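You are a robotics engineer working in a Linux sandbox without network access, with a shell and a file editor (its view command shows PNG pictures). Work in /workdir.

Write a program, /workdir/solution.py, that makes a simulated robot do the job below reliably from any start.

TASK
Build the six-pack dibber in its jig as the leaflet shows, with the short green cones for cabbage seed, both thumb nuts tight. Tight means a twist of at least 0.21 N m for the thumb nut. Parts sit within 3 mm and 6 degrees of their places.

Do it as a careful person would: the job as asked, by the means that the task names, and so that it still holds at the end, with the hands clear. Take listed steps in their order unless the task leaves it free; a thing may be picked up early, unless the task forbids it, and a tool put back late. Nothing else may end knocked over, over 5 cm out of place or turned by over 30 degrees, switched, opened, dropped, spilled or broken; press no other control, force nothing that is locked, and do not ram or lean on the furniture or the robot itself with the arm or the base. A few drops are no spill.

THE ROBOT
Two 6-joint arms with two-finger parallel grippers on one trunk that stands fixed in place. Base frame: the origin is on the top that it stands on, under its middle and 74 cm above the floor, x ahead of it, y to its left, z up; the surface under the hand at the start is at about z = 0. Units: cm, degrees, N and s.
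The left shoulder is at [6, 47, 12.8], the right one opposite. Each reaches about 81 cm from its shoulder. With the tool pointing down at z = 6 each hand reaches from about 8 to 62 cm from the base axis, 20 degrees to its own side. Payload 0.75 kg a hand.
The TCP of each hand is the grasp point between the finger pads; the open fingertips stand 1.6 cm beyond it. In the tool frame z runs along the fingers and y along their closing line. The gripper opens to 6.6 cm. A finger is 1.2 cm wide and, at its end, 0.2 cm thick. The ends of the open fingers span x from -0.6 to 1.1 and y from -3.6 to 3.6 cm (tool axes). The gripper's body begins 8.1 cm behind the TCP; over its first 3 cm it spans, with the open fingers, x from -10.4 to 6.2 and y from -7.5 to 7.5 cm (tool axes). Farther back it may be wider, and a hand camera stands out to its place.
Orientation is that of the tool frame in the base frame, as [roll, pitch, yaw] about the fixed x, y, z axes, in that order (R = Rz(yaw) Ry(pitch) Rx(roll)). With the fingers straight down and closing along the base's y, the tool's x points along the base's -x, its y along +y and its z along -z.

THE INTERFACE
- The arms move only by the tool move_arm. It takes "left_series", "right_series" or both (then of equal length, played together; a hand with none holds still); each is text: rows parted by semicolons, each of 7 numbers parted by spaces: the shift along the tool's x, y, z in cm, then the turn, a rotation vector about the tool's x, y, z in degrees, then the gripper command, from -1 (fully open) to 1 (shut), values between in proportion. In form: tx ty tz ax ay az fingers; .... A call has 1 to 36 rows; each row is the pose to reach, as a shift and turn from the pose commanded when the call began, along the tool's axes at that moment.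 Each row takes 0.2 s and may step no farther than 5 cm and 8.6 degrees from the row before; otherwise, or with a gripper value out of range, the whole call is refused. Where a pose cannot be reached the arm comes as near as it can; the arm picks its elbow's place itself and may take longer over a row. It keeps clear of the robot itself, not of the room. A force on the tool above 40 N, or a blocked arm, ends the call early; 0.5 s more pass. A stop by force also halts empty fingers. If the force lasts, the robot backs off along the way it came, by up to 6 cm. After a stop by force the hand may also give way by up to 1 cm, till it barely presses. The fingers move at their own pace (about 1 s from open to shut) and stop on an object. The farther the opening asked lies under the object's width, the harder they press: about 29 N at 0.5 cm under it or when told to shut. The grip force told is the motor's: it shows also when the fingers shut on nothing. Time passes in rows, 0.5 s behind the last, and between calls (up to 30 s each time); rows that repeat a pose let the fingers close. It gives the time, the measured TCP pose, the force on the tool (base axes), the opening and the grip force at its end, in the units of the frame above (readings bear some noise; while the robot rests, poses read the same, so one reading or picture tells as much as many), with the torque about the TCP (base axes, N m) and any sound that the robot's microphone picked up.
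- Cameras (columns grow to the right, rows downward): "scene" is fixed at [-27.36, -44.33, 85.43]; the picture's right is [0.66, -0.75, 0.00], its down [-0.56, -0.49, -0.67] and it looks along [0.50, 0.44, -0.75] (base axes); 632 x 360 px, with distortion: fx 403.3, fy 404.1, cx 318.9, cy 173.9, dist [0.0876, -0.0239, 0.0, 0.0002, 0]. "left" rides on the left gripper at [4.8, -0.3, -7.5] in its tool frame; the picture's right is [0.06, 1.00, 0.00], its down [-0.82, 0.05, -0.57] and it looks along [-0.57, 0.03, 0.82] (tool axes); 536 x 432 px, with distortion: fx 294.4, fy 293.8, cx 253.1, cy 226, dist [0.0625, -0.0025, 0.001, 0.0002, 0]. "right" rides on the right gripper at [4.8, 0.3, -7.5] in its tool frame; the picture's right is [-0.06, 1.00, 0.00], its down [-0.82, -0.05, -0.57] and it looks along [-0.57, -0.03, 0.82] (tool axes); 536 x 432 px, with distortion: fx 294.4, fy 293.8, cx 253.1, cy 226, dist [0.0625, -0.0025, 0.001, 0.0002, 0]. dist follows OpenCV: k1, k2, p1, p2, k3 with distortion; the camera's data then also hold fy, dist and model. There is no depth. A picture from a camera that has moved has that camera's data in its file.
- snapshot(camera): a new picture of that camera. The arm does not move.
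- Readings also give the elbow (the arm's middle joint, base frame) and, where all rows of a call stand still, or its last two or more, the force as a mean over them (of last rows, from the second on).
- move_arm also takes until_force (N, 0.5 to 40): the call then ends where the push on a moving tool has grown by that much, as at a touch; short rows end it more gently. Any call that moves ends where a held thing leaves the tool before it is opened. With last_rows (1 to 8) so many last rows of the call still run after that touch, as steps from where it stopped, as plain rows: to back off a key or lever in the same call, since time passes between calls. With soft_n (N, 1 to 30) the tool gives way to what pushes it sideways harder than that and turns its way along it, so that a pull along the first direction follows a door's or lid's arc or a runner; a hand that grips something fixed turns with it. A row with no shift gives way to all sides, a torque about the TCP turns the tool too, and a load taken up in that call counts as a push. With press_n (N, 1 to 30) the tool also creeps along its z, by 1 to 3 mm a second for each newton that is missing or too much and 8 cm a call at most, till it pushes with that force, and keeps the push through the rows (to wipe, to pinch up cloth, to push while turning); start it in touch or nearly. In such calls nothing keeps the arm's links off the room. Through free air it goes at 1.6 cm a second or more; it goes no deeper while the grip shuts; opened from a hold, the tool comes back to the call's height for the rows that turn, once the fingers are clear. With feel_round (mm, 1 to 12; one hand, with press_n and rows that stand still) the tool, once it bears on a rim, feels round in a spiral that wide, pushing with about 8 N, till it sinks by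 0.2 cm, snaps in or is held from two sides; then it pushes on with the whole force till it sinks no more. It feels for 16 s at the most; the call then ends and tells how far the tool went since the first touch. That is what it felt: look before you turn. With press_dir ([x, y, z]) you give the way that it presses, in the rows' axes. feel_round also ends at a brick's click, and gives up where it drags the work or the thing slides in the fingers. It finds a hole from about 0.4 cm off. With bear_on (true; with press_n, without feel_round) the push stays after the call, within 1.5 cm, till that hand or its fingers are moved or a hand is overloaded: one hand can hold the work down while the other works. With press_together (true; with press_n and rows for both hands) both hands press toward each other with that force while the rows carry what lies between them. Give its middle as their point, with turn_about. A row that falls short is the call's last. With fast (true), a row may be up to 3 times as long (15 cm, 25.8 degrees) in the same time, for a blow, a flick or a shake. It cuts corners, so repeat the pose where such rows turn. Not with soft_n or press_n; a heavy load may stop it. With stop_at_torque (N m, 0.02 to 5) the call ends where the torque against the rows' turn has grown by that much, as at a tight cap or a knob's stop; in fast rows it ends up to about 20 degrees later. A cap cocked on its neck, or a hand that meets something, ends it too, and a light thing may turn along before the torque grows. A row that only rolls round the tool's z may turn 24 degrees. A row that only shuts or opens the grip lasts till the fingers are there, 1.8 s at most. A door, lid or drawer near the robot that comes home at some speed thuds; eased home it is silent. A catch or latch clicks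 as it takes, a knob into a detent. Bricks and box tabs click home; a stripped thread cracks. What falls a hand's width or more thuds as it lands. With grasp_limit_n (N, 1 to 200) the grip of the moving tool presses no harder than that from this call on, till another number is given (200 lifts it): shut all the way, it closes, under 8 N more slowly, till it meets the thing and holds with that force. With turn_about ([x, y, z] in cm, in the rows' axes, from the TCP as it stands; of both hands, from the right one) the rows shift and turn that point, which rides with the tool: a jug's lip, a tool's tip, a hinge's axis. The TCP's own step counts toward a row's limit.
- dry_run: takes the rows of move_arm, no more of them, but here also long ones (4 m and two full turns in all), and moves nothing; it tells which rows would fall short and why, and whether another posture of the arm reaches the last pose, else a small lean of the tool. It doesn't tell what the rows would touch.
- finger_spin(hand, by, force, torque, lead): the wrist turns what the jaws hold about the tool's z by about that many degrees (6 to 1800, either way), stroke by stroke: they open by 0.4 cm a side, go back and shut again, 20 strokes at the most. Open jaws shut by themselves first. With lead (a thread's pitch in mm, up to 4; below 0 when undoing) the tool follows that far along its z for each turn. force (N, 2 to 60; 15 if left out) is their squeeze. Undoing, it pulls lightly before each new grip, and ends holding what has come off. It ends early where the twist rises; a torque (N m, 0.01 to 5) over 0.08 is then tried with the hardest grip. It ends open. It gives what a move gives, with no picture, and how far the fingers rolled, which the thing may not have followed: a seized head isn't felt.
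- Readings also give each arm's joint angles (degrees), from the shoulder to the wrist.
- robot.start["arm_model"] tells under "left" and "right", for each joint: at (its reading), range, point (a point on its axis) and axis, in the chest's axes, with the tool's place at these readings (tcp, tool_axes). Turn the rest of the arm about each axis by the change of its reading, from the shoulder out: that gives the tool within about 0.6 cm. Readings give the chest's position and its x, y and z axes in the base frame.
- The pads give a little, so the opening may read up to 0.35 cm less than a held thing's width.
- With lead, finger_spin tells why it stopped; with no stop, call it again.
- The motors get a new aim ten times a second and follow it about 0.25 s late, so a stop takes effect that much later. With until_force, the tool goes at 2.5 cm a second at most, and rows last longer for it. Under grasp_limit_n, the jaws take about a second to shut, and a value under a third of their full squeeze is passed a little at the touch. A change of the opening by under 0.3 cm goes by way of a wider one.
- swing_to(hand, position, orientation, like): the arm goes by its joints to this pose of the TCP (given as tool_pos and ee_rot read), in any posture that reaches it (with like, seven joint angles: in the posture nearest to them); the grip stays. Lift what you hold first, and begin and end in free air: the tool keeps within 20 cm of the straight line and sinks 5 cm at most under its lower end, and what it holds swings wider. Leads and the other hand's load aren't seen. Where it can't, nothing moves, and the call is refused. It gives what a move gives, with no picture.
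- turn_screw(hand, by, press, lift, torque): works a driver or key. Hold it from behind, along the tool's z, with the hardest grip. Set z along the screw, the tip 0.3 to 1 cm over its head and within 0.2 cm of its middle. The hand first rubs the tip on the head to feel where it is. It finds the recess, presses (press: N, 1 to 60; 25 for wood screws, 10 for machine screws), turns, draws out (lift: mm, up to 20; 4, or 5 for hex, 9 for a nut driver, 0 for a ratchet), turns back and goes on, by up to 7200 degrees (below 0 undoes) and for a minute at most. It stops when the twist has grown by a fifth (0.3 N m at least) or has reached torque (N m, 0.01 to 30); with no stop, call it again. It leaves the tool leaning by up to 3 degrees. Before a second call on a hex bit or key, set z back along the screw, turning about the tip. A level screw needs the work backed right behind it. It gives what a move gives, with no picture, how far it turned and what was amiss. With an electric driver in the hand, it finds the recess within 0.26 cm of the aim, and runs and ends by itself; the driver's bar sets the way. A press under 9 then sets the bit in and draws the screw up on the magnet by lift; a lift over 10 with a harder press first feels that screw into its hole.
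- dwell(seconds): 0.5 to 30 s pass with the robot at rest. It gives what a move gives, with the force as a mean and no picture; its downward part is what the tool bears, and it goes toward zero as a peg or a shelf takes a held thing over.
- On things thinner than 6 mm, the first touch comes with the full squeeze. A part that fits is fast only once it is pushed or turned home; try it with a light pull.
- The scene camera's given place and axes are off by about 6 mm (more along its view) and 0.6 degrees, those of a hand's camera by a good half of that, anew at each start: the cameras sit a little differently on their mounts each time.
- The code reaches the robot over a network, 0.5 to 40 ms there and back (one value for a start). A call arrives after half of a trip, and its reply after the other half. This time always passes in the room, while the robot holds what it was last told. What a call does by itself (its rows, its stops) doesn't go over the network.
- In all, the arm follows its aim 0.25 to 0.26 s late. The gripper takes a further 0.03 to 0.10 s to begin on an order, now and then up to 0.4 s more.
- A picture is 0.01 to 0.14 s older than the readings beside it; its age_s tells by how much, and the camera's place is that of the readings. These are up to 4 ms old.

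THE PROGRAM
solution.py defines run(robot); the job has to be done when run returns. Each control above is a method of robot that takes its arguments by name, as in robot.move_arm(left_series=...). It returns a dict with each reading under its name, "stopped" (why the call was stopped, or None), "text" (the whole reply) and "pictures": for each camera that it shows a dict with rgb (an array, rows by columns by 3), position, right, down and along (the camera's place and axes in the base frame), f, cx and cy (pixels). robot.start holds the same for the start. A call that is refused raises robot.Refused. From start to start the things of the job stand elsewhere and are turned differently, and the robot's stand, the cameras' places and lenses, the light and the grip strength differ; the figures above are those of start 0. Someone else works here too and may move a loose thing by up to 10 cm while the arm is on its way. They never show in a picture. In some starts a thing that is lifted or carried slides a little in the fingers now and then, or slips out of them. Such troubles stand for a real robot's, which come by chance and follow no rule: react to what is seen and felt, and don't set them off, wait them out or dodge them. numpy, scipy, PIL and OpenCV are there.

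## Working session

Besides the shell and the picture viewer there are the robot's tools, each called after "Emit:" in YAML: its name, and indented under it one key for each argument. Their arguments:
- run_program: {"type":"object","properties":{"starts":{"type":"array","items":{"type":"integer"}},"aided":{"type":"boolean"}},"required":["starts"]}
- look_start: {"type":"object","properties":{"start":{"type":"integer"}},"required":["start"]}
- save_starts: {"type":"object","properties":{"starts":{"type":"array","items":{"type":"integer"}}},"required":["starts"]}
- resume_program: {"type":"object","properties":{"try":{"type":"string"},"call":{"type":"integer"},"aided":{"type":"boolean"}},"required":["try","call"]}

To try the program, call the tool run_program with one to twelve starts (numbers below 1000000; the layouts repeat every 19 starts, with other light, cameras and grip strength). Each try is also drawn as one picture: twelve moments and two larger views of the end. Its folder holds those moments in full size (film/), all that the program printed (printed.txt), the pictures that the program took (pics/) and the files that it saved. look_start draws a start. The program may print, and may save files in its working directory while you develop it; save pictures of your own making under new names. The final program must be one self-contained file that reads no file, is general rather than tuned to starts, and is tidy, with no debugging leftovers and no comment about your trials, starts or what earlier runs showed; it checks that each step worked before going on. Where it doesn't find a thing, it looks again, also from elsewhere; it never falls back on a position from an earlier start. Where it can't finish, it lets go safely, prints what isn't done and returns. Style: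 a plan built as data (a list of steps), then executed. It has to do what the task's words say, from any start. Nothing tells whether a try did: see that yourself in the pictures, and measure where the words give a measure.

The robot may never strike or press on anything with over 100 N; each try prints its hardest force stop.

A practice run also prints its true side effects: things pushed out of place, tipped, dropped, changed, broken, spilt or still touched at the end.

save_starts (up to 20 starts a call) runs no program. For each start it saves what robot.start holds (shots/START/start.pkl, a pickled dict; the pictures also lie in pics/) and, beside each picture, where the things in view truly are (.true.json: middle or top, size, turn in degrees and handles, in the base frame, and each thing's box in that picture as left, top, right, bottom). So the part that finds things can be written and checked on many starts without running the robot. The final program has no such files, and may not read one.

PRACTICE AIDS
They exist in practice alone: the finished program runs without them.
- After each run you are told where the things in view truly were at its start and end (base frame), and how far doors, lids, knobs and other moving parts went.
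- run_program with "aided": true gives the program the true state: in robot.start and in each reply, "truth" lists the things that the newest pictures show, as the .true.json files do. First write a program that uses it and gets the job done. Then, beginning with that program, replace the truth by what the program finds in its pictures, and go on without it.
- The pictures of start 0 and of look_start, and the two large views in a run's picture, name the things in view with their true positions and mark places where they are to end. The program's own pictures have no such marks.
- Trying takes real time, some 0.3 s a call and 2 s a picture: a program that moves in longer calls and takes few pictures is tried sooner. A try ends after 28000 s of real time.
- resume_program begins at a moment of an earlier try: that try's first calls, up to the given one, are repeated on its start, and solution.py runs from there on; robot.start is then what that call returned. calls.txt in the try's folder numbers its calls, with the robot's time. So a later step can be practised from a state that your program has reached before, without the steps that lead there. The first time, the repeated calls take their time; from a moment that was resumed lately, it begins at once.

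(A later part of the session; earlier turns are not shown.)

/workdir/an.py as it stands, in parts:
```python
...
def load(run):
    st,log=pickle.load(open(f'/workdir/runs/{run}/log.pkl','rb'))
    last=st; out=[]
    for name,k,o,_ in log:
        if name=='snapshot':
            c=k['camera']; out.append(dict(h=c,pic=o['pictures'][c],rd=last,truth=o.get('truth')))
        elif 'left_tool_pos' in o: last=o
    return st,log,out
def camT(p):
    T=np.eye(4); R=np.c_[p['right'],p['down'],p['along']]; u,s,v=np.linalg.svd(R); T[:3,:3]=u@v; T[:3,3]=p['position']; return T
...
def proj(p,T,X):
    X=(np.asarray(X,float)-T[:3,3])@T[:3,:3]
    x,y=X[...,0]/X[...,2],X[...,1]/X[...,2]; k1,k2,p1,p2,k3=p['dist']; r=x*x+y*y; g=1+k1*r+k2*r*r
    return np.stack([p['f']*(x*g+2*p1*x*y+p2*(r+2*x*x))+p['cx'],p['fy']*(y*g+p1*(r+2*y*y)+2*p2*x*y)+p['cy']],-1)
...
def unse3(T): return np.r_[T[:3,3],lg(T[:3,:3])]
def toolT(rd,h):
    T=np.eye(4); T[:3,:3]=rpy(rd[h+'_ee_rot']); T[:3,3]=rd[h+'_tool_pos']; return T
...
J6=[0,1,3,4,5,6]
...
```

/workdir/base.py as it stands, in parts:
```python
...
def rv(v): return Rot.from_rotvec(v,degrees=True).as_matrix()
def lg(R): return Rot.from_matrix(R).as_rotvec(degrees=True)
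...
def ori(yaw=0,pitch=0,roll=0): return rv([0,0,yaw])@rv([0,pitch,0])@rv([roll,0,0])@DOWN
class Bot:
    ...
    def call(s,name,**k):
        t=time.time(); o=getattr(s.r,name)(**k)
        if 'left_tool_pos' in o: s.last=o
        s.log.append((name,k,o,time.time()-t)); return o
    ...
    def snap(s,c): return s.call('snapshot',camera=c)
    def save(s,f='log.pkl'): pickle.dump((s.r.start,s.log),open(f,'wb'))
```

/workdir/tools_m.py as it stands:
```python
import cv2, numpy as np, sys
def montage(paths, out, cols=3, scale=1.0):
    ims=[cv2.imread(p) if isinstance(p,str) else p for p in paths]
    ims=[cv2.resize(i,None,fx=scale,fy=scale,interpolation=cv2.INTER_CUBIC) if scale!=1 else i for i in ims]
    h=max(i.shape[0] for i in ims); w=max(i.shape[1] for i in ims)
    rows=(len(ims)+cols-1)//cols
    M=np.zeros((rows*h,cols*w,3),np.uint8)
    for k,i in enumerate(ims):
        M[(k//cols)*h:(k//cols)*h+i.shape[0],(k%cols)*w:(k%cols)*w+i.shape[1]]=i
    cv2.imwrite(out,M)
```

```bash
cd /workdir; cut -c1-130 runs/004_start13/printed.txt
```

```text
swing [28.01, 9.92, 19.05] [178.7, -0.8, 179.6] 1.0
dwell t 2.0 [-0.02 -0.07 -1.05] [ 1.4  0.8 -0.4] [4.9, -8.5, 3.3] [59.3, 15.3, 0.0, 77.1, 0.0, 89.2, 58.8]
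dwell t 3.0 [-0.02 -0.06 -1.05] [ 1.4  0.8 -0.4] [3.8, -7.8, 3.1] [59.3, 15.3, 0.0, 77.1, 0.0, 89.2, 58.8]
ax0 0.1 t 3.8 [-0.03 -0.06 -1.05] [ 1.4  0.8 -0.3] [4.1, -6.7, 2.1] [59.3, 15.3, 0.0, 77.1, 0.0, 89.2, 58.9]
ax0 0.1 t 4.5 [-0.04  0.02 -1.19] [ 1.5  0.9 -0.2] [5.9, -9.9, 2.7] [59.3, 15.3, 0.0, 77.4, 0.0, 89.1, 59.1]
ax0 0.1 t 5.2 [-0.13 -0.02 -1.23] [ 1.5  0.9 -0.1] [6.2, -10.2, 2.7] [59.4, 15.3, 0.0, 77.5, 0.0, 89.0, 59.2]
ax0 0.1 t 6.0 [-0.27  0.04 -1.27] [ 1.6  1.  -0.1] [6.5, -11.4, 3.0] [59.5, 15.1, 0.0, 77.9, 0.0, 89.0, 59.3]
ax0 0.1 t 6.7 [-0.34  0.04 -1.25] [ 1.6  0.9 -0.1] [6.2, -10.6, 2.3] [59.6, 15.0, 0.0, 77.9, 0.0, 89.0, 59.5]
ax0 0.1 t 7.4 [-0.44  0.01 -1.31] [ 1.6  1.  -0.1] [6.7, -11.4, 3.3] [59.7, 15.0, 0.0, 78.0, 0.0, 88.9, 59.6]
ax0 -0.1 t 8.2 [-0.44  0.02 -1.3 ] [ 1.6  0.9 -0.1] [4.0, -7.2, 0.1] [59.7, 15.0, 0.0, 78.0, 0.0, 88.9, 59.6]
ax0 -0.1 t 8.9 [-0.44  0.01 -1.29] [ 1.6  0.9 -0.1] [1.7, -2.8, -1.5] [59.7, 15.0, 0.0, 78.0, 0.1, 88.9, 59.6]
ax0 -0.1 t 9.6 [-0.43  0.02 -1.27] [ 1.6  0.9 -0.1] [0.5, -2.2, -1.4] [59.7, 14.9, 0.0, 78.0, 0.1, 88.9, 59.5]
ax0 -0.1 t 10.4 [-0.32  0.09 -1.25] [ 1.5  0.9 -0.1] [-1.1, 2.4, -4.1] [59.6, 14.9, 0.0, 78.0, 0.1, 88.9, 59.4]
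ax0 -0.1 t 11.1 [-0.29  0.07 -1.2 ] [ 1.5  0.9 -0.1] [-1.5, 3.2, -5.1] [59.5, 14.9, 0.0, 77.9, 0.1, 88.9, 59.3]
ax0 -0.1 t 11.8 [-0.17  0.13 -1.19] [ 1.4  0.9 -0.1] [-2.4, 2.3, -4.3] [59.4, 14.9, 0.0, 77.9, 0.1, 88.9, 59.2]
ax0 -0.1 t 12.6 [-0.09  0.04 -1.02] [ 1.2  0.7 -0.2] [-3.6, 4.5, -5.0] [59.3, 14.9, 0.0, 77.6, 0.1, 88.9, 59.1]
ax0 -0.1 t 13.3 [ 0.01  0.1  -1.01] [ 1.2  0.7 -0.2] [-2.2, 4.5, -3.7] [59.2, 14.9, 0.0, 77.6, 0.1, 88.9, 59.0]
ax0 -0.1 t 14.0 [ 0.13  0.14 -1.  ] [ 1.1  0.7 -0.2] [-2.6, 5.0, -3.6] [59.0, 14.9, 0.0, 77.5, 0.1, 88.9, 58.8]
ax0 -0.1 t 14.7 [ 0.15  0.09 -0.84] [ 1.   0.6 -0.2] [-5.5, 7.9, -4.2] [59.0, 14.9, 0.0, 77.2, 0.1, 89.0, 58.8]
ax0 0.2 t 15.5 [ 0.15  0.08 -0.83] [ 0.9  0.6 -0.2] [-1.4, 1.3, -2.9] [59.0, 14.9, 0.0, 77.2, 0.1, 89.0, 58.8]
ax0 0.2 t 16.2 [ 0.15  0.09 -0.82] [ 0.9  0.6 -0.2] [1.5, -4.3, 1.9] [59.0, 14.9, 0.0, 77.2, 0.1, 89.0, 58.8]
ax1 0.1 t 16.9 [ 0.11  0.12 -0.91] [ 1.1  0.7 -0.2] [4.2, -6.5, 3.4] [59.0, 14.9, 0.0, 77.4, 0.1, 89.0, 58.8]
ax1 0.1 t 17.7 [ 0.09  0.17 -0.97] [ 1.2  0.7 -0.2] [4.5, -8.1, 3.9] [59.0, 14.9, 0.0, 77.5, 0.1, 89.0, 58.8]
ax1 0.1 t 18.4 [ 0.03  0.29 -1.15] [ 1.4  0.9 -0.2] [5.2, -10.0, 2.4] [59.0, 14.9, 0.0, 77.9, 0.1, 89.0, 58.8]
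ax1 0.1 t 19.1 [-0.01  0.28 -1.24] [ 1.5  1.  -0.2] [6.3, -9.6, 1.2] [59.0, 14.9, 0.0, 78.1, 0.1, 88.9, 58.8]
ax1 0.1 t 19.9 [-0.01  0.29 -1.21] [ 1.5  1.  -0.2] [6.1, -10.3, 1.5] [59.0, 14.8, 0.0, 78.1, 0.1, 88.9, 58.8]
ax1 0.1 t 20.6 [-0.01  0.5  -1.21] [ 1.5  1.  -0.2] [6.2, -11.8, 3.0] [58.9, 14.5, 0.0, 78.5, 0.1, 88.8, 58.7]
ax1 -0.1 t 21.5 [-0.01  0.51 -1.2 ] [ 1.5  1.  -0.2] [3.7, -6.2, -0.4] [58.9, 14.5, 0.0, 78.5, 0.1, 88.8, 58.7]
ax1 -0.1 t 22.2 [-0.01  0.51 -1.18] [ 1.5  1.  -0.2] [0.5, -0.8, -2.2] [58.9, 14.5, 0.0, 78.5, 0.1, 88.8, 58.7]
ax1 -0.1 t 23.0 [-0.01  0.51 -1.17] [ 1.5  0.9 -0.2] [-1.6, 1.5, -2.4] [58.9, 14.5, 0.0, 78.5, 0.1, 88.8, 58.7]
ax1 -0.1 t 23.7 [-0.03  0.38 -1.03] [ 1.3  0.8 -0.2] [-3.2, 5.4, -4.6] [59.0, 14.5, 0.0, 78.3, 0.1, 88.8, 58.8]
ax1 -0.1 t 24.4 [-0.01  0.3  -0.93] [ 1.1  0.7 -0.2] [-3.6, 5.6, -4.0] [59.0, 14.5, 0.0, 78.1, 0.1, 88.8, 58.8]
ax1 -0.1 t 25.2 [-0.01  0.22 -0.81] [ 0.9  0.6 -0.2] [-4.1, 7.2, -3.9] [59.1, 14.5, 0.0, 77.8, 0.1, 88.8, 58.9]
ax1 -0.1 t 25.9 [ 0.    0.14 -0.69] [ 0.7  0.5 -0.2] [-5.3, 8.8, -4.8] [59.1, 14.5, 0.0, 77.5, 0.1, 88.9, 58.9]
ax1 -0.1 t 26.6 [-0.02  0.01 -0.67] [ 0.8  0.5 -0.2] [-5.6, 8.7, -3.7] [59.2, 14.7, 0.0, 77.3, 0.1, 89.0, 59.0]
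ax1 -0.1 t 27.4 [-0.01 -0.07 -0.66] [ 0.8  0.5 -0.2] [-4.7, 9.2, -4.2] [59.3, 14.8, 0.0, 77.0, 0.1, 89.1, 59.1]
ax1 -0.1 t 28.1 [-0.01 -0.08 -0.65] [ 0.7  0.5 -0.2] [-5.0, 9.5, -4.4] [59.3, 14.8, 0.0, 77.0, 0.1, 89.1, 59.1]
ax1 0.2 t 28.8 [-0.01 -0.09 -0.64] [ 0.7  0.5 -0.2] [-2.6, 4.2, -1.8] [59.3, 14.9, 0.0, 76.9, 0.1, 89.1, 59.1]
ax1 0.2 t 29.6 [-0.01 -0.09 -0.65] [ 0.7  0.5 -0.2] [2.0, -3.7, 3.3] [59.3, 14.9, 0.0, 76.9, 0.1, 89.1, 59.1]
ax2 0.1 t 30.3 [-0.04 -0.06 -0.74] [ 0.8  0.6 -0.2] [2.7, -2.9, 3.6] [59.3, 14.9, 0.0, 77.1, 0.1, 89.0, 59.1]
ax2 0.1 t 31.0 [-0.05 -0.04 -0.91] [ 0.9  0.6 -0.2] [4.1, -4.5, 4.2] [59.3, 14.9, 0.0, 77.4, 0.1, 88.8, 59.1]
ax2 0.1 t 31.8 [-0.05 -0.01 -1.  ] [ 0.9  0.6 -0.2] [1.6, -3.1, 2.1] [59.3, 14.9, 0.0, 77.6, 0.1, 88.6, 59.1]
ax2 0.1 t 32.5 [-0.06  0.02 -1.18] [ 0.9  0.6 -0.2] [3.3, -5.4, 4.0] [59.3, 14.9, 0.0, 78.0, 0.1, 88.3, 59.1]
ax2 0.1 t 33.2 [-0.05  0.   -1.19] [ 0.9  0.6 -0.2] [2.8, -3.3, 3.3] [59.3, 14.8, 0.0, 78.0, 0.1, 88.2, 59.1]
ax2 0.1 t 34.0 [-0.03 -0.03 -1.23] [ 0.8  0.5 -0.2] [2.4, -4.0, 4.2] [59.3, 14.8, 0.0, 78.1, 0.1, 88.0, 59.1]
ax2 -0.1 t 34.7 [-0.02 -0.04 -1.23] [ 0.8  0.5 -0.2] [1.0, -3.2, 2.2] [59.3, 14.8, 0.0, 78.1, 0.1, 88.0, 59.1]
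ax2 -0.1 t 35.4 [-0.02 -0.03 -1.24] [ 0.8  0.6 -0.2] [1.4, -1.8, 0.0] [59.3, 14.8, 0.0, 78.1, 0.1, 88.0, 59.1]
ax2 -0.1 t 36.1 [-0.04  0.   -1.23] [ 0.9  0.6 -0.2] [-0.7, 1.3, -2.4] [59.3, 14.8, 0.0, 78.1, 0.1, 88.1, 59.1]
ax2 -0.1 t 36.9 [-0.1   0.09 -1.24] [ 1.1  0.7 -0.2] [-2.6, 4.6, -4.3] [59.3, 14.8, 0.0, 78.1, 0.1, 88.4, 59.1]
ax2 -0.1 t 37.6 [-0.12  0.12 -1.23] [ 1.2  0.8 -0.2] [-2.6, 3.5, -4.8] [59.3, 14.8, 0.0, 78.1, 0.1, 88.5, 59.1]
ax2 -0.1 t 38.3 [-0.11  0.12 -1.21] [ 1.2  0.8 -0.2] [-1.4, 1.9, -3.7] [59.3, 14.8, 0.0, 78.1, 0.1, 88.5, 59.1]
ax2 -0.1 t 39.1 [-0.1   0.07 -1.04] [ 1.2  0.8 -0.2] [-3.4, 4.7, -3.3] [59.3, 14.8, 0.0, 77.8, 0.1, 88.8, 59.1]
ax2 -0.1 t 39.8 [-0.13  0.12 -1.  ] [ 1.3  0.8 -0.2] [-2.0, 4.2, -4.2] [59.3, 14.8, 0.0, 77.7, 0.1, 89.0, 59.1]
ax2 -0.1 t 40.5 [-0.11  0.11 -0.8 ] [ 1.3  0.8 -0.2] [-3.3, 4.7, -4.6] [59.3, 14.8, 0.0, 77.3, 0.1, 89.4, 59.1]
ax2 -0.1 t 41.3 [-0.11  0.11 -0.78] [ 1.2  0.8 -0.2] [-2.2, 5.1, -4.3] [59.3, 14.8, 0.0, 77.3, 0.1, 89.4, 59.1]
ax2 0.2 t 42.0 [-0.11  0.1  -0.77] [ 1.2  0.8 -0.2] [-1.2, 1.4, -0.8] [59.3, 14.8, 0.0, 77.2, 0.1, 89.4, 59.1]
ax2 0.2 t 42.7 [-0.07  0.02 -0.78] [ 1.   0.7 -0.2] [1.8, -2.3, 3.5] [59.3, 14.8, 0.0, 77.2, 0.1, 89.2, 59.1]
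rz 0.5 t 43.5 [-0.07  0.02 -0.79] [ 1.   0.7 -0.2] [-0.1, -0.3, 1.4] [59.3, 14.8, 0.0, 77.3, 0.1, 89.1, 59.1]
rz 0.5 t 44.2 [-0.07  0.02 -0.79] [ 1.   0.7 -0.7] [-1.3, 1.2, -0.2] [59.3, 14.8, 0.0, 77.3, 0.1, 89.1, 58.5]
rz 0.5 t 44.9 [-0.07  0.02 -0.79] [ 1.   0.7 -1.1] [-1.2, 2.4, -0.4] [59.3, 14.8, 0.0, 77.3, 0.1, 89.1, 58.1]
rz -0.5 t 45.6 [-0.07  0.02 -0.79] [ 1.   0.7 -1.1] [-1.8, 2.2, -0.2] [59.3, 14.8, 0.0, 77.3, 0.1, 89.2, 58.1]
rz -0.5 t 46.4 [-0.07  0.02 -0.79] [ 1.   0.7 -0.8] [-2.5, 4.1, -2.1] [59.3, 14.8, 0.0, 77.2, 0.1, 89.2, 58.5]
rz -0.5 t 47.1 [-0.07  0.02 -0.78] [ 1.   0.7 -0.6] [-0.7, 1.8, 0.0] [59.3, 14.8, 0.0, 77.2, 0.1, 89.2, 58.7]
rz -0.5 t 47.8 [-0.07  0.02 -0.78] [1.  0.7 0.4] [-0.7, 1.5, -0.9] [59.3, 14.8, 0.0, 77.2, 0.1, 89.2, 59.6]
rz 0.5 t 48.6 [-0.08  0.03 -0.78] [ 1.1  0.7 -0. ] [-3.3, 3.7, -2.1] [59.3, 14.8, 0.0, 77.2, 0.1, 89.2, 59.3]
ry 0.5 t 49.3 [-0.11  0.01 -0.78] [ 0.9  0.9 -0. ] [-2.8, 2.5, -1.5] [59.2, 14.8, 0.0, 77.2, 0.4, 89.2, 59.2]
ry 0.5 t 50.0 [-0.14  0.16 -0.65] [ 1.1  1.4 -0. ] [-5.3, 8.1, -4.0] [59.0, 14.9, 0.0, 77.0, 0.7, 89.9, 58.9]
ry 0.5 t 50.8 [-0.17  0.14 -0.64] [ 1.   1.7 -0. ] [-2.9, 3.9, -0.8] [58.9, 14.9, 0.0, 76.9, 1.0, 89.9, 58.8]
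ry -0.5 t 51.5 [-0.17  0.14 -0.64] [ 1.   1.7 -0. ] [-2.2, 3.6, -0.3] [58.9, 14.9, 0.0, 76.9, 1.0, 89.9, 58.8]
ry -0.5 t 52.2 [-0.05  0.08 -0.64] [ 0.9  1.2 -0. ] [1.1, -2.1, 0.8] [59.0, 14.9, 0.0, 76.9, 0.6, 89.6, 58.9]
ry -0.5 t 53.0 [ 0.    0.03 -0.69] [ 1.   0.7 -0.1] [2.9, -5.4, 3.8] [59.2, 14.9, 0.0, 77.0, 0.2, 89.4, 59.1]
ry -0.5 t 53.7 [ 0.06 -0.02 -0.74] [ 1.   0.3 -0. ] [3.8, -5.6, 3.8] [59.3, 14.9, 0.0, 77.1, -0.2, 89.0, 59.2]
ry 0.5 t 54.4 [ 0.01 -0.05 -0.74] [ 0.8  0.5 -0. ] [1.0, -0.8, -0.5] [59.2, 14.9, 0.0, 77.1, 0.1, 89.0, 59.1]
big 5 t 55.4 [-4.81 -0.11 -1.17] [ 1.6  0.8 -0.2] [5.7, -10.4, 2.8] [65.1, 11.1, 0.0, 83.3, 0.1, 87.4, 64.9]
dwell t 56.4 [-4.86 -0.05 -1.19] [ 1.6  0.8 -0.2] [4.8, -10.6, 2.7] [65.1, 10.9, 0.0, 83.5, 0.1, 87.3, 64.9]
big -5 t 57.3 [-0.17  0.2  -0.52] [0.7 0.6 0.2] [-5.1, 7.5, -4.5] [59.2, 14.1, 0.0, 77.8, 0.2, 89.0, 59.3]
dwell t 58.3 [-0.14  0.16 -0.53] [0.7 0.6 0.1] [-4.9, 7.9, -3.7] [59.2, 14.2, 0.0, 77.7, 0.2, 89.0, 59.3]
big 5 t 59.2 [-4.93 -0.17 -1.12] [ 1.6  0.8 -0.2] [4.9, -10.8, 3.3] [65.3, 11.1, 0.0, 83.2, 0.2, 87.5, 65.0]
dwell t 60.3 [-4.96 -0.12 -1.14] [ 1.6  0.9 -0.1] [5.5, -10.4, 2.4] [65.3, 11.0, 0.0, 83.4, 0.2, 87.4, 65.1]
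big -5 t 61.2 [-0.04  0.22 -0.6 ] [0.7 0.6 0.2] [-5.7, 8.4, -5.3] [59.1, 14.3, 0.0, 77.7, 0.2, 88.9, 59.2]
dwell t 62.2 [-0.02  0.19 -0.59] [0.7 0.6 0.2] [-5.5, 7.6, -3.6] [59.1, 14.4, 0.0, 77.6, 0.2, 89.0, 59.2]
-1 6.61 0.0 66.8
-0.5 5.01 0.0 68.6
0 3.3 0.1 70.3
0.5 1.6 0.0 72.1
1 0.0 25.5 73.9
-1 6.61 0.0 76.2
```

```bash
cd /workdir && python3 -c "
from tools_m import *
import glob
f=sorted(glob.glob('runs/004_start13/pics/*_left.png'))[1:]; g=sorted(glob.glob('runs/004_start13/pics/*_right.png'))[1:]
gam=lambda p:(255*(cv2.imread(p)/255.)**.55).astype(np.uint8)
montage([gam(x) for x in [f[0],f[2],f[4]]+g[:2]+g[3:4]],'v/a.png',3,1.2)
"
```

```text
(no output)
```

View /workdir/v/a.png

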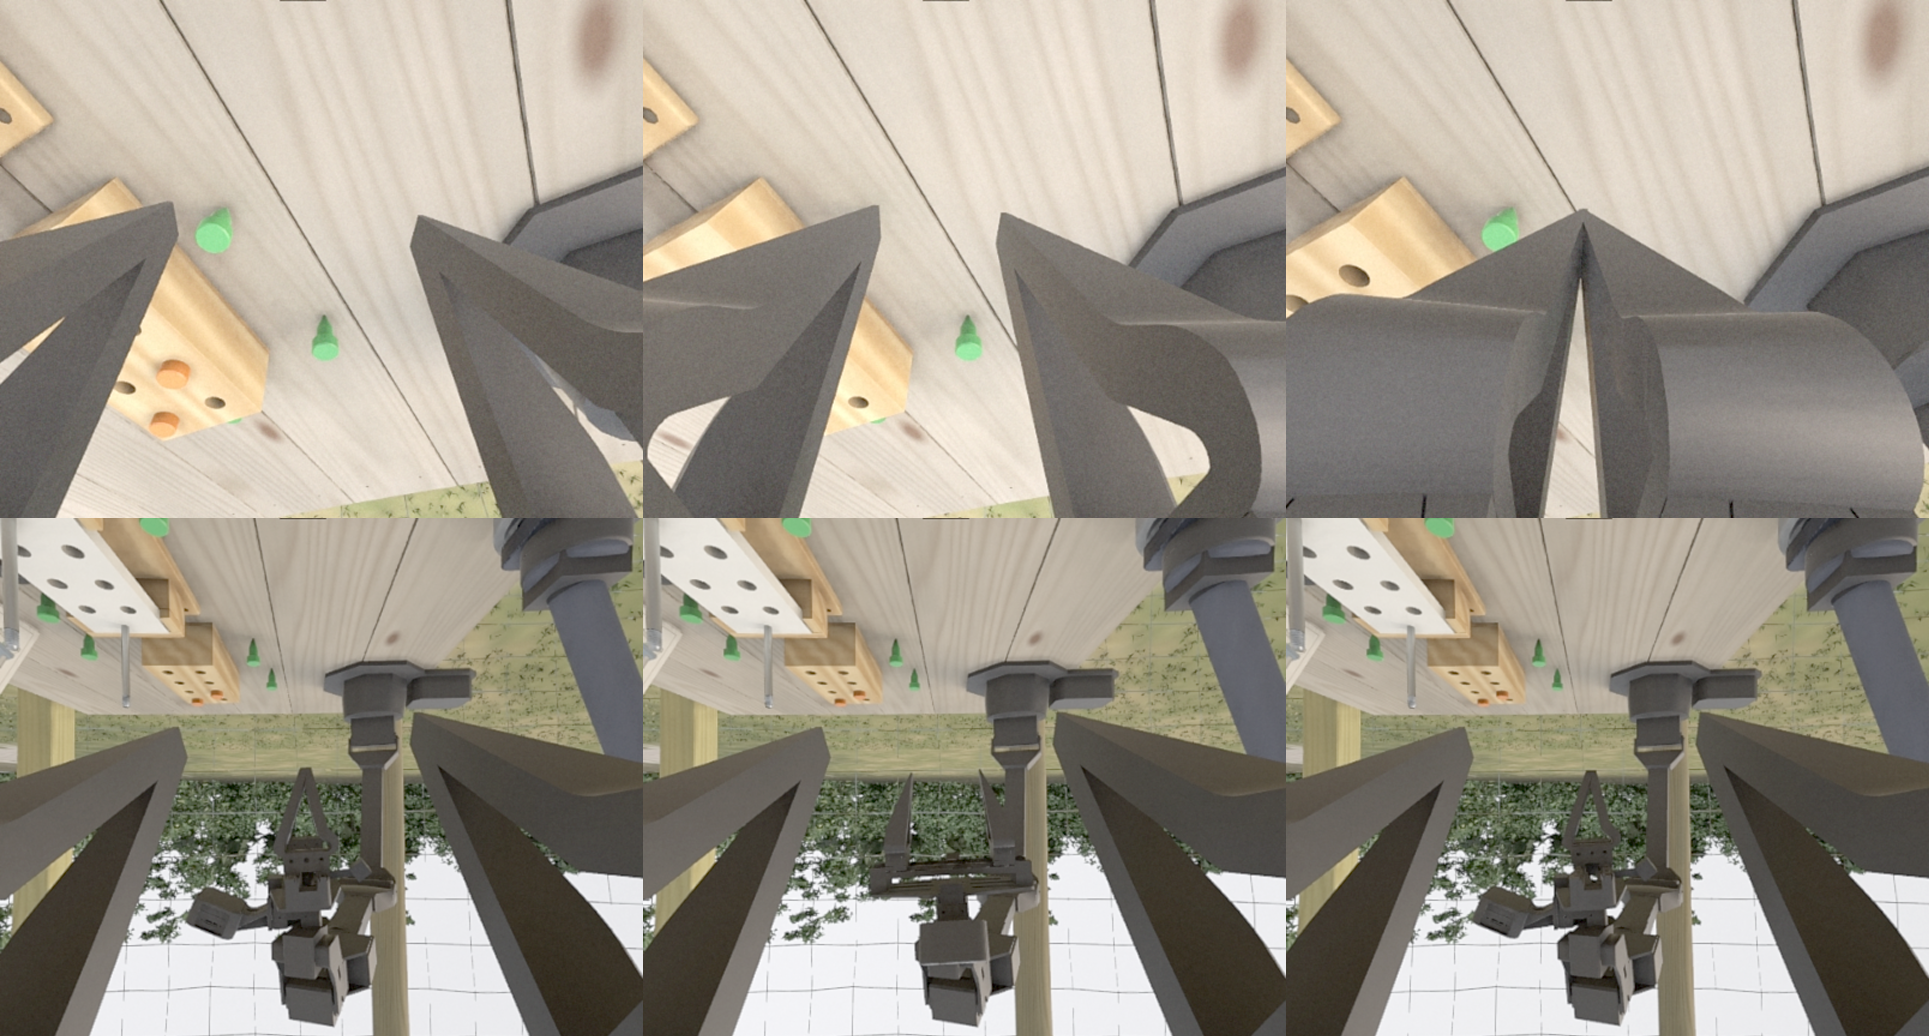

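```bash
cd /workdir && cat > g1.py <<'EOF'
from an import *
from tools_m import montage
st,log,V=load('004_start13')
V=[v for v in V if v['h']=='right']
out=[]
for v,ax,tip in ((V[0],0,(254,208)),(V[1],1,(253,211))):
    p=v['pic']; T=camT(p); Tt=toolT(v['rd'],'left')
    s=30; u=np.arange(-13,13,1/s); w=np.arange(-24,3,1/s); U,W=np.meshgrid(u,w)
    X=np.zeros(U.shape+(3,)); X[...,ax]=U; X[...,2]=W
    Xw=X@Tt[:3,:3].T+Tt[:3,3]
    uv=proj(p,T,Xw); c=proj(p,T,Tt[:3,:3]@[0,0,1.6]+Tt[:3,3]); uv+=np.array(tip)-c
    im=cv2.remap(p['rgb'][...,::-1],uv[...,0].astype('f'),uv[...,1].astype('f'),cv2.INTER_CUBIC)
    im=(255*(im/255.)**.45).astype(np.uint8)
    for a in range(-12,13,2): cv2.line(im,((a+13)*s,0),((a+13)*s,2000),(0,0,255) if a==0 else (255,200,0),1); cv2.putText(im,str(a),((a+13)*s,12),0,.45,(0,0,255))
    for a in range(-22,3,2): cv2.line(im,(0,(a+24)*s),(2000,(a+24)*s),(0,0,255) if a==0 else (255,200,0),1); cv2.putText(im,str(a),(0,(a+24)*s),0,.45,(0,0,255))
    out.append(im); print(np.linalg.inv(Tt)@T[:,3])
montage(out,'v/a.png',2)
EOF
python3 g1.py
```

```text
[  0.13 -34.83  -0.67   1.  ]
[-34.82  -0.31  -0.64   1.  ]
```

View /workdir/v/a.png

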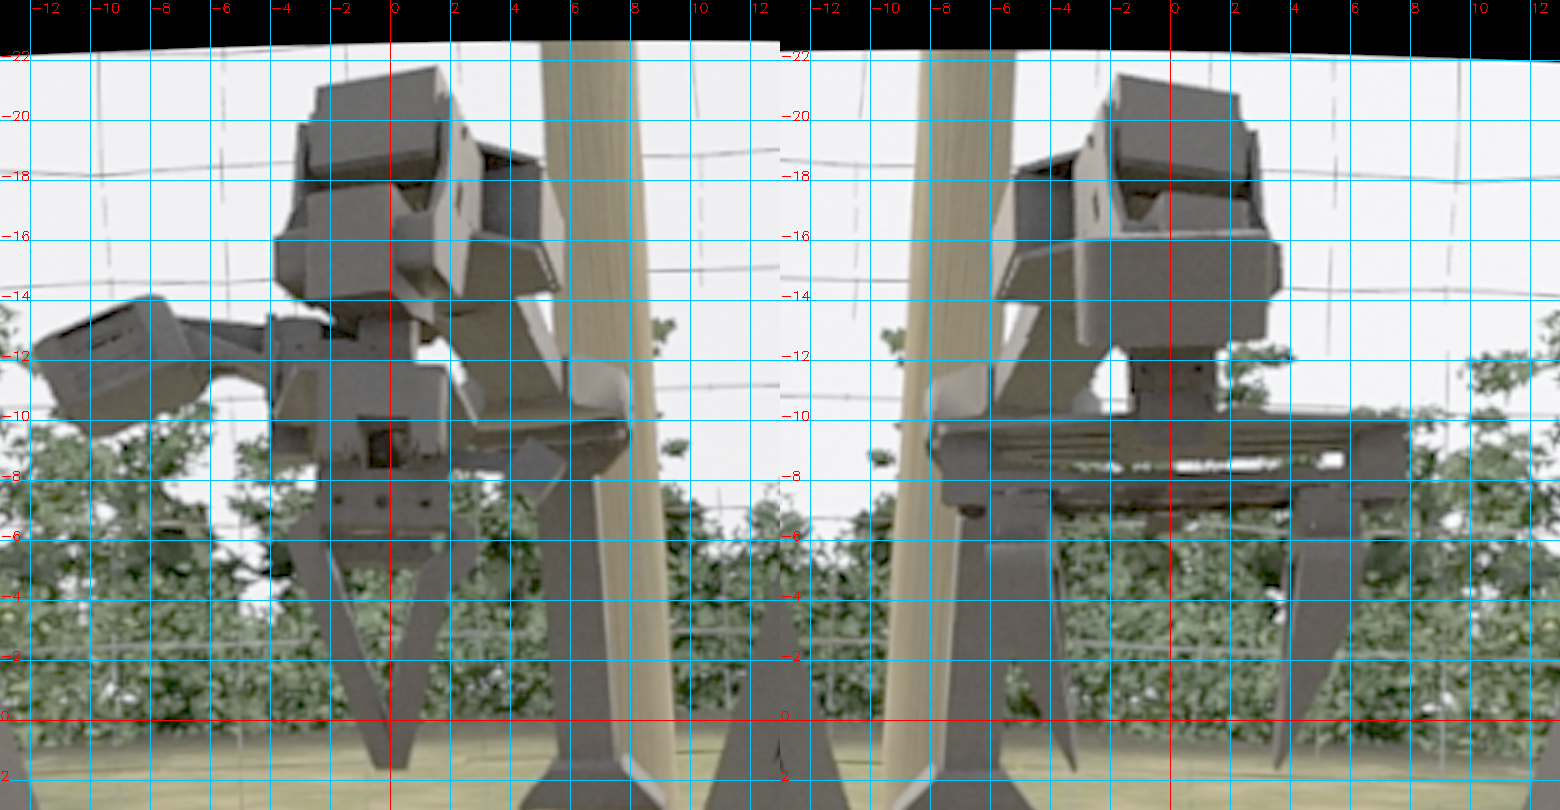

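```bash
cd /workdir
cat > kin.py <<'EOF'
UP,FORE,HAND,ZERO2=30.594,30.0,19.98,11.31
CT=np.array([[0,0,1.],[0,1,0],[-1,0,0]])
LIM=np.array([[-175,175],[-104,70],[2,178],[-175,175],[-105,126],[-175,175]],float)
def ax(i,a):
    a=np.radians(a); c,s=np.cos(a),np.sin(a); R=np.zeros(np.shape(a)+(3,3)); j,k=(i+1)%3,(i+2)%3
    R[...,i,i]=1; R[...,j,j]=R[...,k,k]=c; R[...,k,j]=s; R[...,j,k]=-s; return R
def fk(h,q,full=False):
    s=-1 if h=='left' else 1; q=np.asarray(q,float); sh=np.array([6,-47*s,12.8])
    R1=ax(2,s*q[...,0]); el=sh+UP*(R1@ax(1,q[...,1]+ZERO2-90))[...,0]; R3=R1@ax(1,q[...,1]+q[...,2]-90); wr=el+FORE*R3[...,0]
    R4=R3@ax(0,s*q[...,3]); R5=R4@ax(1,q[...,4]); R=R5@ax(0,s*q[...,5])@CT
    T=np.zeros(q.shape[:-1]+(4,4)); T[...,:3,:3]=R; T[...,:3,3]=wr+HAND*R[...,2]; T[...,3,3]=1
    if not full: return T
    return T,np.array([sh,sh,el,wr,wr,wr]),np.array([s*R1[:,2],R1[:,1],R1[:,1],s*R3[:,0],R4[:,1],s*R5[:,0]])
def ik(h,T):
    s=-1 if h=='left' else 1; sh=np.array([6,-47*s,12.8]); w=T[...,:3,3]-HAND*T[...,:3,2]-sh
    az=np.degrees(np.arctan2(w[...,1],w[...,0])); d=np.linalg.norm(w,axis=-1)
    bend=np.arccos(np.clip((d*d-UP**2-FORE**2)/(2*UP*FORE),-1,1))
    e=np.degrees(np.arcsin(w[...,2]/d)+np.arctan2(FORE*np.sin(bend),UP+FORE*np.cos(bend)))
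    q2=90-ZERO2-e; q3=np.degrees(bend)+ZERO2
    M=np.swapaxes(ax(2,az)@ax(1,q2+q3-90),-1,-2)@T[...,:3,:3]@CT.T
    return np.stack([s*az,q2,q3,s*np.degrees(np.arctan2(M[...,1,0],-M[...,2,0])),np.degrees(np.arccos(np.clip(M[...,0,0],-1,1))),s*np.degrees(np.arctan2(M[...,0,1],M[...,0,2]))],-1)
def mk(p,R):
    T=np.eye(4); T[:3,:3]=R; T[:3,3]=p; return T
EOF
python3 - <<'EOF'
from an import *
exec(open('kin.py').read())
st,log,V=load('003_start0')
E=[]
for n,k,o,_ in log:
    if 't' in o:
        for h in('left','right'):
            q=np.array(o[h+'_joint angles'])[J6]
            if q[2]>30: E.append(np.r_[ik(h,toolT(o,h))-q,unse3(np.linalg.inv(fk(h,q))@toolT(o,h))])
print(np.mean(E,0),np.std(E,0))
EOF
cat > ex4.py <<'EOF'
def run(robot):
    b=Bot(robot)
    P=[np.array(t['centre']) for t in robot.start['truth'] if t['name']=='dibber plate'][0]; P[2]=5.7
    rng=np.random.default_rng(int(P[0])); cmd={}; rec=[]
    def goq(h,q,hold=2):
        q0=ik(h,cmd[h]); n=1
        while True:
            Ts=fk(h,q0+(q-q0)*np.linspace(0,1,n+1)[:,None]); D=np.linalg.inv(Ts[:-1])@Ts[1:]
            if np.linalg.norm(D[:,:3,3],axis=1).max()<3 and np.linalg.norm(lg(D[:,:3,:3]),axis=1).max()<7.5: break
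            n+=1
        Ts=list(Ts[1:])
        while Ts:
            part,Ts=Ts[:20],Ts[20:]
            D=np.linalg.inv(cmd[h])@np.array(part+[part[-1]]*(0 if Ts else hold))
            o=b.call('move_arm',**{h+'_series':';'.join(' '.join('%.4f'%x for x in np.r_[d[:3,3],lg(d[:3,:3]),-1]) for d in D)})
            cmd[h]=part[-1]
            if o['stopped']: print(o['stopped'])
        rec.append((h,q0,q,{k:v for k,v in o.items() if k!='truth'}))
    for h,sg in (('left',1),('right',-1)):
        b.call('swing_to',hand=h,position=[26,38*sg,30],orientation=[180,0,180]); cmd[h]=mk([26,38*sg,30],ori())
    for h,sg in (('left',1),('right',-1)):
        k=0; home=ik(h,cmd[h]); L=[]
        while len(L)<24:
            p=np.array([rng.uniform(10,P[0]+10),sg*rng.uniform(-12,45),rng.uniform(19,30)])
            if len(L)<10: p[:2]=P[:2]+rng.uniform(-12,12,2)
            if np.linalg.norm(p[:2]-P[:2])>22: p[2]-=rng.uniform(0,7)
            R=ori(rng.uniform(-150,150))@rv([rng.uniform(-25,25),rng.uniform(-25,35),0])
            q=ik(h,mk(p,R)); v=R.T@(P-p)-[4.8,0,-7.5]; a=np.degrees(np.arctan2(-v[0],v[2]))
            if (q<LIM[:,0]+8).any() or (q>LIM[:,1]-8).any() or q[2]<38 or q[4]<25 or abs(q[3])>70 or abs(q[5])>160: continue
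            if not(8<a<45 and abs(v[1])/np.linalg.norm(v)<.15) or (p+R@np.array([-10.4,0,-10]))[0]>P[0]+17 or np.linalg.norm(p[:2]-[6,47*sg])<20: continue
            L.append(q)
        q=home
        while L:
            q=L.pop(int(np.argmin([abs(x-q).max() for x in L])))
            goq(h,q); b.snap(h)
            for i in range(2): q=q+rng.normal(size=6)*(1.0,.4)[i]; goq(h,q,(1,2)[len(L)%2])
        goq(h,home)
    b.save(); pickle.dump(rec,open('rec.pkl','wb'))
EOF
cat base.py kin.py ex4.py > solution.py
```

```text
[ 0.04 -0.09  0.09 -0.04 -0.03  0.06  0.02 -0.01  0.   -0.01 -0.04  0.05] [0.05 0.04 0.06 0.04 0.05 0.06 0.02 0.02 0.03 0.05 0.04 0.05]
```

Emit:
run_program:
  starts: [19,13,8]
  aided: true

```text
start 19: the program ran to its end; ended at 208 s after 197 calls; force stops 0; side effects: none; picture: runs/005_start19/film.png
truly, at the start (base frame, cm): short cone middle [36.1, 30.1, 2.0], turned -71.0 degrees; short cone middle [40.2, 24.2, 2.0], turned -161.0 degrees; short cone middle [33.1, 21.9, 2.0], turned 97.0 degrees; short cone middle [17.5, 12.7, 2.0], turned 64.0 degrees; short cone middle [12.2, 14.4, 2.0], turned -66.0 degrees; short cone middle [29.9, -19.8, 2.0], turned 128.0 degrees; keeper plate middle [9.5, -20.3, 0.6], turned -106.0 degrees; dibber handle middle [21.2, -30.5, 1.0], turned -89.0 degrees; spacer middle [42.8, -13.6, 2.0], turned -144.0 degrees; spacer middle [39.2, -8.7, 2.0], turned -163.0 degrees; thumb nut middle [20.9, 5.8, 0.9], turned -173.0 degrees; thumb nut middle [13.1, -34.9, 0.9], turned 139.0 degrees; dibber plate middle [30.0, -5.0, 9.7], turned -90.0 degrees; long cone middle [23.8, 27.3, 4.1], turned -84.0 degrees; cone block middle [26.5, 25.3, 3.1], turned -84.0 degrees; long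 cone middle [28.1, 32.4, 4.1], turned -84.0 degrees
truly, at the end (base frame, cm): short cone middle [36.1, 30.1, 2.0], turned -71.0 degrees; short cone middle [40.2, 24.2, 2.0], turned -161.0 degrees; short cone middle [33.1, 21.9, 2.0], turned 97.0 degrees; short cone middle [17.5, 12.7, 2.0], turned 64.0 degrees; short cone middle [12.2, 14.4, 2.0], turned -66.0 degrees; short cone middle [29.9, -19.8, 2.0], turned 128.0 degrees; keeper plate middle [9.5, -20.3, 0.6], turned -106.0 degrees; dibber handle middle [21.2, -30.5, 1.0], turned -89.0 degrees; spacer middle [42.8, -13.6, 2.0], turned -144.0 degrees; spacer middle [39.2, -8.7, 2.0], turned -163.0 degrees; thumb nut middle [20.9, 5.8, 0.9], turned -173.0 degrees; thumb nut middle [13.1, -34.9, 0.9], turned 139.0 degrees; long cone middle [28.1, 32.4, 4.1], turned -84.0 degrees; long cone middle [23.8, 27.3, 4.1], turned -84.0 degrees; cone block middle [26.5, 25.3, 3.1], turned -84.0 degrees; dibber plate middle [30.0, -5.0, 9.7], turned -90.0 degrees

start 13: the program ran to its end; ended at 217 s after 198 calls; force stops 0; side effects: none; picture: runs/005_start13/film.png
truly, at the start (base frame, cm): short cone middle [51.9, 25.3, 2.0], turned -175.0 degrees; short cone middle [38.2, 44.0, 2.0], turned 127.0 degrees; short cone middle [49.7, 14.4, 2.0], turned -82.0 degrees; short cone middle [31.5, 0.5, 2.0], turned 144.0 degrees; short cone middle [28.1, 27.6, 2.0], turned -155.0 degrees; short cone middle [26.5, 39.8, 2.0], turned -57.0 degrees; keeper plate middle [29.9, -25.9, 0.6], turned -85.0 degrees; dibber handle middle [55.7, -31.0, 1.0], turned -173.0 degrees; spacer middle [17.9, -23.3, 2.0], turned 74.0 degrees; spacer middle [50.1, -3.6, 2.0], turned 169.0 degrees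; thumb nut middle [14.9, -1.8, 0.9], turned -125.0 degrees; thumb nut middle [50.1, 10.1, 0.9], turned -17.0 degrees; dibber plate middle [40.0, 5.0, 9.7], turned -90.0 degrees; long cone middle [35.6, 34.3, 4.1], turned -90.0 degrees; cone block middle [38.0, 32.0, 3.1], turned -90.0 degrees; long cone middle [40.4, 38.9, 4.1], turned -90.0 degrees
truly, at the end (base frame, cm): short cone middle [38.2, 44.0, 2.0], turned 127.0 degrees; short cone middle [31.5, 0.5, 2.0], turned 144.0 degrees; short cone middle [28.1, 27.6, 2.0], turned -155.0 degrees; short cone middle [26.5, 39.8, 2.0], turned -57.0 degrees; keeper plate middle [29.9, -25.9, 0.6], turned -85.0 degrees; dibber handle middle [55.7, -31.0, 1.0], turned -173.0 degrees; spacer middle [17.9, -23.3, 2.0], turned 74.0 degrees; spacer middle [50.1, -3.6, 2.0], turned 169.0 degrees; thumb nut middle [14.9, -1.8, 0.9], turned -125.0 degrees; thumb nut middle [50.1, 10.1, 0.9], turned -17.0 degrees; long cone middle [35.6, 34.3, 4.1], turned -90.0 degrees; long cone middle [40.4, 38.9, 4.1], turned -90.0 degrees; cone block middle [38.0, 32.0, 3.1], turned -90.0 degrees; dibber plate middle [40.0, 5.0, 9.7], turned -90.0 degrees

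start 8: the program ran to its end; ended at 222 s after 199 calls; force stops 0; side effects: none; picture: runs/005_start8/film.png
truly, at the start (base frame, cm): short cone middle [14.5, 29.2, 2.0], turned -72.0 degrees; short cone middle [32.5, 11.7, 1.4], turned 80.0 degrees; short cone middle [36.4, 9.9, 2.0], turned -45.0 degrees; short cone middle [20.9, 14.2, 2.0], turned 18.0 degrees; short cone middle [31.6, 18.1, 2.0], turned 81.0 degrees; short cone middle [22.0, -12.1, 2.0], turned 73.0 degrees; keeper plate middle [17.8, -25.6, 0.6], turned -85.0 degrees; dibber handle middle [35.4, -11.5, 1.0], turned 96.0 degrees; spacer middle [30.8, -34.7, 2.0], turned 127.0 degrees; spacer middle [26.8, -18.2, 2.0], turned 48.0 degrees; thumb nut middle [32.0, -26.8, 0.9], turned -170.0 degrees; thumb nut middle [8.1, -19.7, 0.9], turned -31.0 degrees; dibber plate middle [25.0, 0.0, 9.7], turned -90.0 degrees; leaflet middle [53.0, 2.5, 13.3], turned -82.0 degrees; long cone middle [25.1, 30.5, 4.1], turned -81.0 degrees; cone block middle [27.8, 28.6, 3.1], turned -81.0 degrees
truly, at the end (base frame, cm): short cone middle [14.5, 29.2, 2.0], turned -72.0 degrees; short cone middle [32.5, 11.7, 1.4], turned 80.0 degrees; short cone middle [36.4, 9.9, 2.0], turned -45.0 degrees; short cone middle [20.9, 14.2, 2.0], turned 18.0 degrees; short cone middle [31.6, 18.1, 2.0], turned 81.0 degrees; short cone middle [22.0, -12.1, 2.0], turned 73.0 degrees; keeper plate middle [17.8, -25.6, 0.6], turned -85.0 degrees; dibber handle middle [35.4, -11.5, 1.0], turned 96.0 degrees; spacer middle [30.8, -34.7, 2.0], turned 127.0 degrees; spacer middle [26.8, -18.2, 2.0], turned 48.0 degrees; thumb nut middle [32.0, -26.8, 0.9], turned -170.0 degrees; thumb nut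 middle [8.1, -19.7, 0.9], turned -31.0 degrees; long cone middle [29.2, 35.8, 4.1], turned -81.0 degrees; long cone middle [25.1, 30.5, 4.1], turned -81.0 degrees; cone block middle [27.8, 28.6, 3.1], turned -81.0 degrees; dibber plate middle [25.0, 0.0, 9.7], turned -90.0 degrees
```

```bash
cd /workdir && cat > fr.py <<'EOF'
from an import *
exec(open('kin.py').read())
def grav(h,q):
    T,P,A=fk(h,q,True); R=T[:3,:3]
    cs=[(1,P[2]),(2,P[3]),(4,T[:3,3]),(5,T[:3,3]-R[:,0]*10)]
    return np.array([[np.cross(c-(P[3] if k==5 else P[k]) if k!=5 else -R[:,0]*10,[0,0,-1])@A[j]/100 if j<=k else 0 for k,c in cs] for j in range(6)])
for run in('005_start19','005_start13','005_start8'):
  rec=pickle.load(open(f'runs/{run}/rec.pkl','rb'))
  for hh in('left','right'):
    E=[];Gs=[];Ta=[];Dq=[]
    for h,q0,q,o in rec:
        if h!=hh: continue
        qm=ik(h,toolT(o,h)); T,P,A=fk(h,qm,True)
        tau=np.cross(A,T[:3,3]-P)/100@o[h+'_wrist_force']+A@o[h+'_wrist_torque']
        E.append(q-qm); Gs.append(grav(h,qm)); Ta.append(tau); Dq.append(q-q0)
    E,Gs,Ta,Dq=map(np.array,(E,Gs,Ta,Dq)); print(run,hh)
    for j in range(6):
        big=abs(Dq[:,j])>1.2
        X=np.c_[Gs[:,j],np.ones(len(E)),np.sign(Dq[:,j])]; c=np.linalg.lstsq(X[big],E[big,j],rcond=1e-4)[0]; r=(X@c-E[:,j])[big]
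        X2=np.c_[Gs[:,j],np.ones(len(E)),Ta[:,j]]; c2=np.linalg.lstsq(X2,E[:,j],rcond=1e-4)[0]; r2=X2@c2-E[:,j]
        print(' ',j,'dir',c,'%.2f'%r.std(),' tau',c2,'%.2f'%r2.std(),'tau amp %.2f'%np.abs(Ta[big,j]).mean())
EOF
python3 fr.py
```

```text
005_start19 left
  0 dir [ 0.   -0.    0.    0.   -0.    0.05] 0.15  tau [ 0.   -0.    0.    0.   -0.01 -0.02] 0.16 tau amp 0.50
  1 dir [-3.59  6.14 -5.05 -0.54 -2.11  0.59] 0.27  tau [-2.16 -9.17 -4.27  2.31  2.1  -0.04] 0.58 tau amp 0.78
  2 dir [ 0.    9.55 -1.33  1.87 -3.47  0.43] 0.43  tau [  0.   -12.17   0.61   1.22   3.    -0.14] 0.41 tau amp 2.55
  3 dir [ 0.   -0.   -2.29  0.11  0.02  0.13] 0.12  tau [ 0.   -0.   -2.35 -0.12  0.02 -0.22] 0.17 tau amp 0.22
  4 dir [ 0.   -0.   -0.98 -0.51  0.09  0.24] 0.33  tau [ 0.   -0.   -2.38 -0.47  0.11  0.03] 0.34 tau amp 1.69
  5 dir [ 0.    0.   -0.   -0.52  0.01  0.17] 0.19  tau [ 0.    0.   -0.   -1.44 -0.03 -2.58] 0.22 tau amp 0.03
005_start19 right
  0 dir [ 0.   -0.    0.    0.   -0.06  0.07] 0.18  tau [ 0.    0.    0.    0.   -0.08 -0.  ] 0.18 tau amp 0.48
  1 dir [-4.48 13.98 -6.15 -0.92 -4.33  0.68] 0.22  tau [  2.33  40.28   3.     8.21 -13.12  -0.08] 0.49 tau amp 0.57
  2 dir [  0.   -52.47   4.18   1.01  14.85   0.31] 0.37  tau [  0.   -44.89   1.86   1.92  12.67  -0.13] 0.37 tau amp 2.43
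  3 dir [ 0.    0.   -2.76 -0.43 -0.03  0.12] 0.16  tau [ 0.    0.   -2.64 -0.18 -0.03 -0.18] 0.18 tau amp 0.20
  4 dir [ 0.    0.    1.45 -2.2   0.05  0.28] 0.26  tau [ 0.    0.   -1.13 -0.75  0.07  0.02] 0.32 tau amp 1.56
  5 dir [ 0.    0.    0.    0.52 -0.09  0.21] 0.27  tau [ 0.   -0.    0.   -1.38 -0.08 -3.52] 0.26 tau amp 0.03
005_start13 left
  0 dir [ 0.    0.    0.    0.   -0.02  0.  ] 0.15  tau [ 0.    0.   -0.    0.   -0.02  0.  ] 0.16 tau amp 0.52
  1 dir [ -4.6  -34.36   0.35  -1.95   9.92   0.65] 0.22  tau [-1.8  -3.75 -6.09 -0.35  0.68 -0.01] 0.54 tau amp 0.79
  2 dir [  0.    32.36  -3.53   1.75 -10.11   0.34] 0.34  tau [ 0.   25.09 -3.34  1.3  -7.92 -0.12] 0.31 tau amp 2.51
  3 dir [ 0.   -0.   -1.96  0.03 -0.01  0.15] 0.15  tau [ 0.    0.   -2.83 -0.07  0.02 -0.14] 0.21 tau amp 0.22
  4 dir [ 0.   -0.   -3.37 -1.15  0.14  0.2 ] 0.23  tau [ 0.   -0.   -2.6  -1.09  0.08  0.  ] 0.27 tau amp 1.75
  5 dir [0.   0.   0.   0.1  0.01 0.07] 0.20  tau [ 0.    0.    0.   -0.81 -0.01 -1.52] 0.21 tau amp 0.03
005_start13 right
  0 dir [ 0.   -0.    0.    0.    0.03  0.1 ] 0.15  tau [ 0.   -0.    0.    0.   -0.03 -0.08] 0.18 tau amp 0.48
  1 dir [-3.75  2.21 -0.4  -0.32 -1.06  0.81] 0.20  tau [  0.35 -12.93  -0.07  -0.37   2.81   0.07] 0.64 tau amp 0.77
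  2 dir [ 0.    5.08 -4.89 -0.66 -1.74  0.41] 0.26  tau [ 0.   -3.58 -1.29 -0.29  0.64 -0.11] 0.33 tau amp 2.69
  3 dir [ 0.    0.   -2.67 -0.21  0.03  0.2 ] 0.16  tau [ 0.   -0.   -4.15 -0.31  0.05 -0.07] 0.20 tau amp 0.15
  4 dir [ 0.    0.    3.79  0.66 -0.27  0.15] 0.21  tau [ 0.    0.   -1.06 -0.54  0.02 -0.  ] 0.26 tau amp 2.09
  5 dir [ 0.   -0.   -0.   -1.91  0.02  0.16] 0.24  tau [ 0.   -0.    0.   -1.24 -0.02  0.64] 0.22 tau amp 0.03
005_start8 left
  0 dir [ 0.    0.   -0.    0.   -0.01 -0.01] 0.16  tau [ 0.    0.   -0.    0.    0.04 -0.03] 0.18 tau amp 0.53
  1 dir [-4.8   9.75 -1.24 -0.29 -3.25  0.7 ] 0.25  tau [-2.89 -9.37  0.91  0.28  2.13 -0.06] 0.60 tau amp 0.81
  2 dir [  0.   -37.86  -3.7   -3.01  11.07   0.36] 0.41  tau [  0.   -45.86  -3.57  -1.4   13.35  -0.13] 0.39 tau amp 2.53
  3 dir [ 0.   -0.   -2.97  0.12 -0.01  0.13] 0.11  tau [ 0.   -0.   -2.94 -0.04 -0.06 -0.28] 0.19 tau amp 0.20
  4 dir [ 0.   -0.   -0.48  0.97 -0.11  0.17] 0.23  tau [ 0.    0.   -0.88  1.19 -0.1   0.01] 0.27 tau amp 1.76
  5 dir [ 0.    0.   -0.   -2.21  0.02  0.14] 0.21  tau [ 0.    0.    0.   -1.13  0.08 -1.28] 0.21 tau amp 0.02
005_start8 right
  0 dir [ 0.   -0.    0.    0.   -0.03  0.09] 0.15  tau [ 0.    0.    0.    0.   -0.03 -0.06] 0.18 tau amp 0.35
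  1 dir [ -2.94 -19.68  -1.28  -0.55   5.36   0.69] 0.18  tau [ 0.29 12.21 -3.24 -2.08 -4.3  -0.09] 0.57 tau amp 0.86
  2 dir [ 0.   -3.49 -2.77 -0.02  0.68  0.66] 0.34  tau [ 0.   -2.49 -2.9  -0.83  0.37 -0.2 ] 0.35 tau amp 2.55
  3 dir [ 0.    0.   -2.44 -0.9   0.07  0.14] 0.10  tau [ 0.    0.   -3.58 -0.87  0.05  0.04] 0.17 tau amp 0.16
  4 dir [ 0.    0.   -1.13 -0.69  0.    0.28] 0.23  tau [ 0.   -0.   -1.33 -0.29 -0.06  0.05] 0.26 tau amp 1.52
  5 dir [ 0.    0.   -0.   -1.07 -0.05  0.18] 0.20  tau [ 0.   -0.    0.    1.16 -0.03 -1.2 ] 0.23 tau amp 0.02
```

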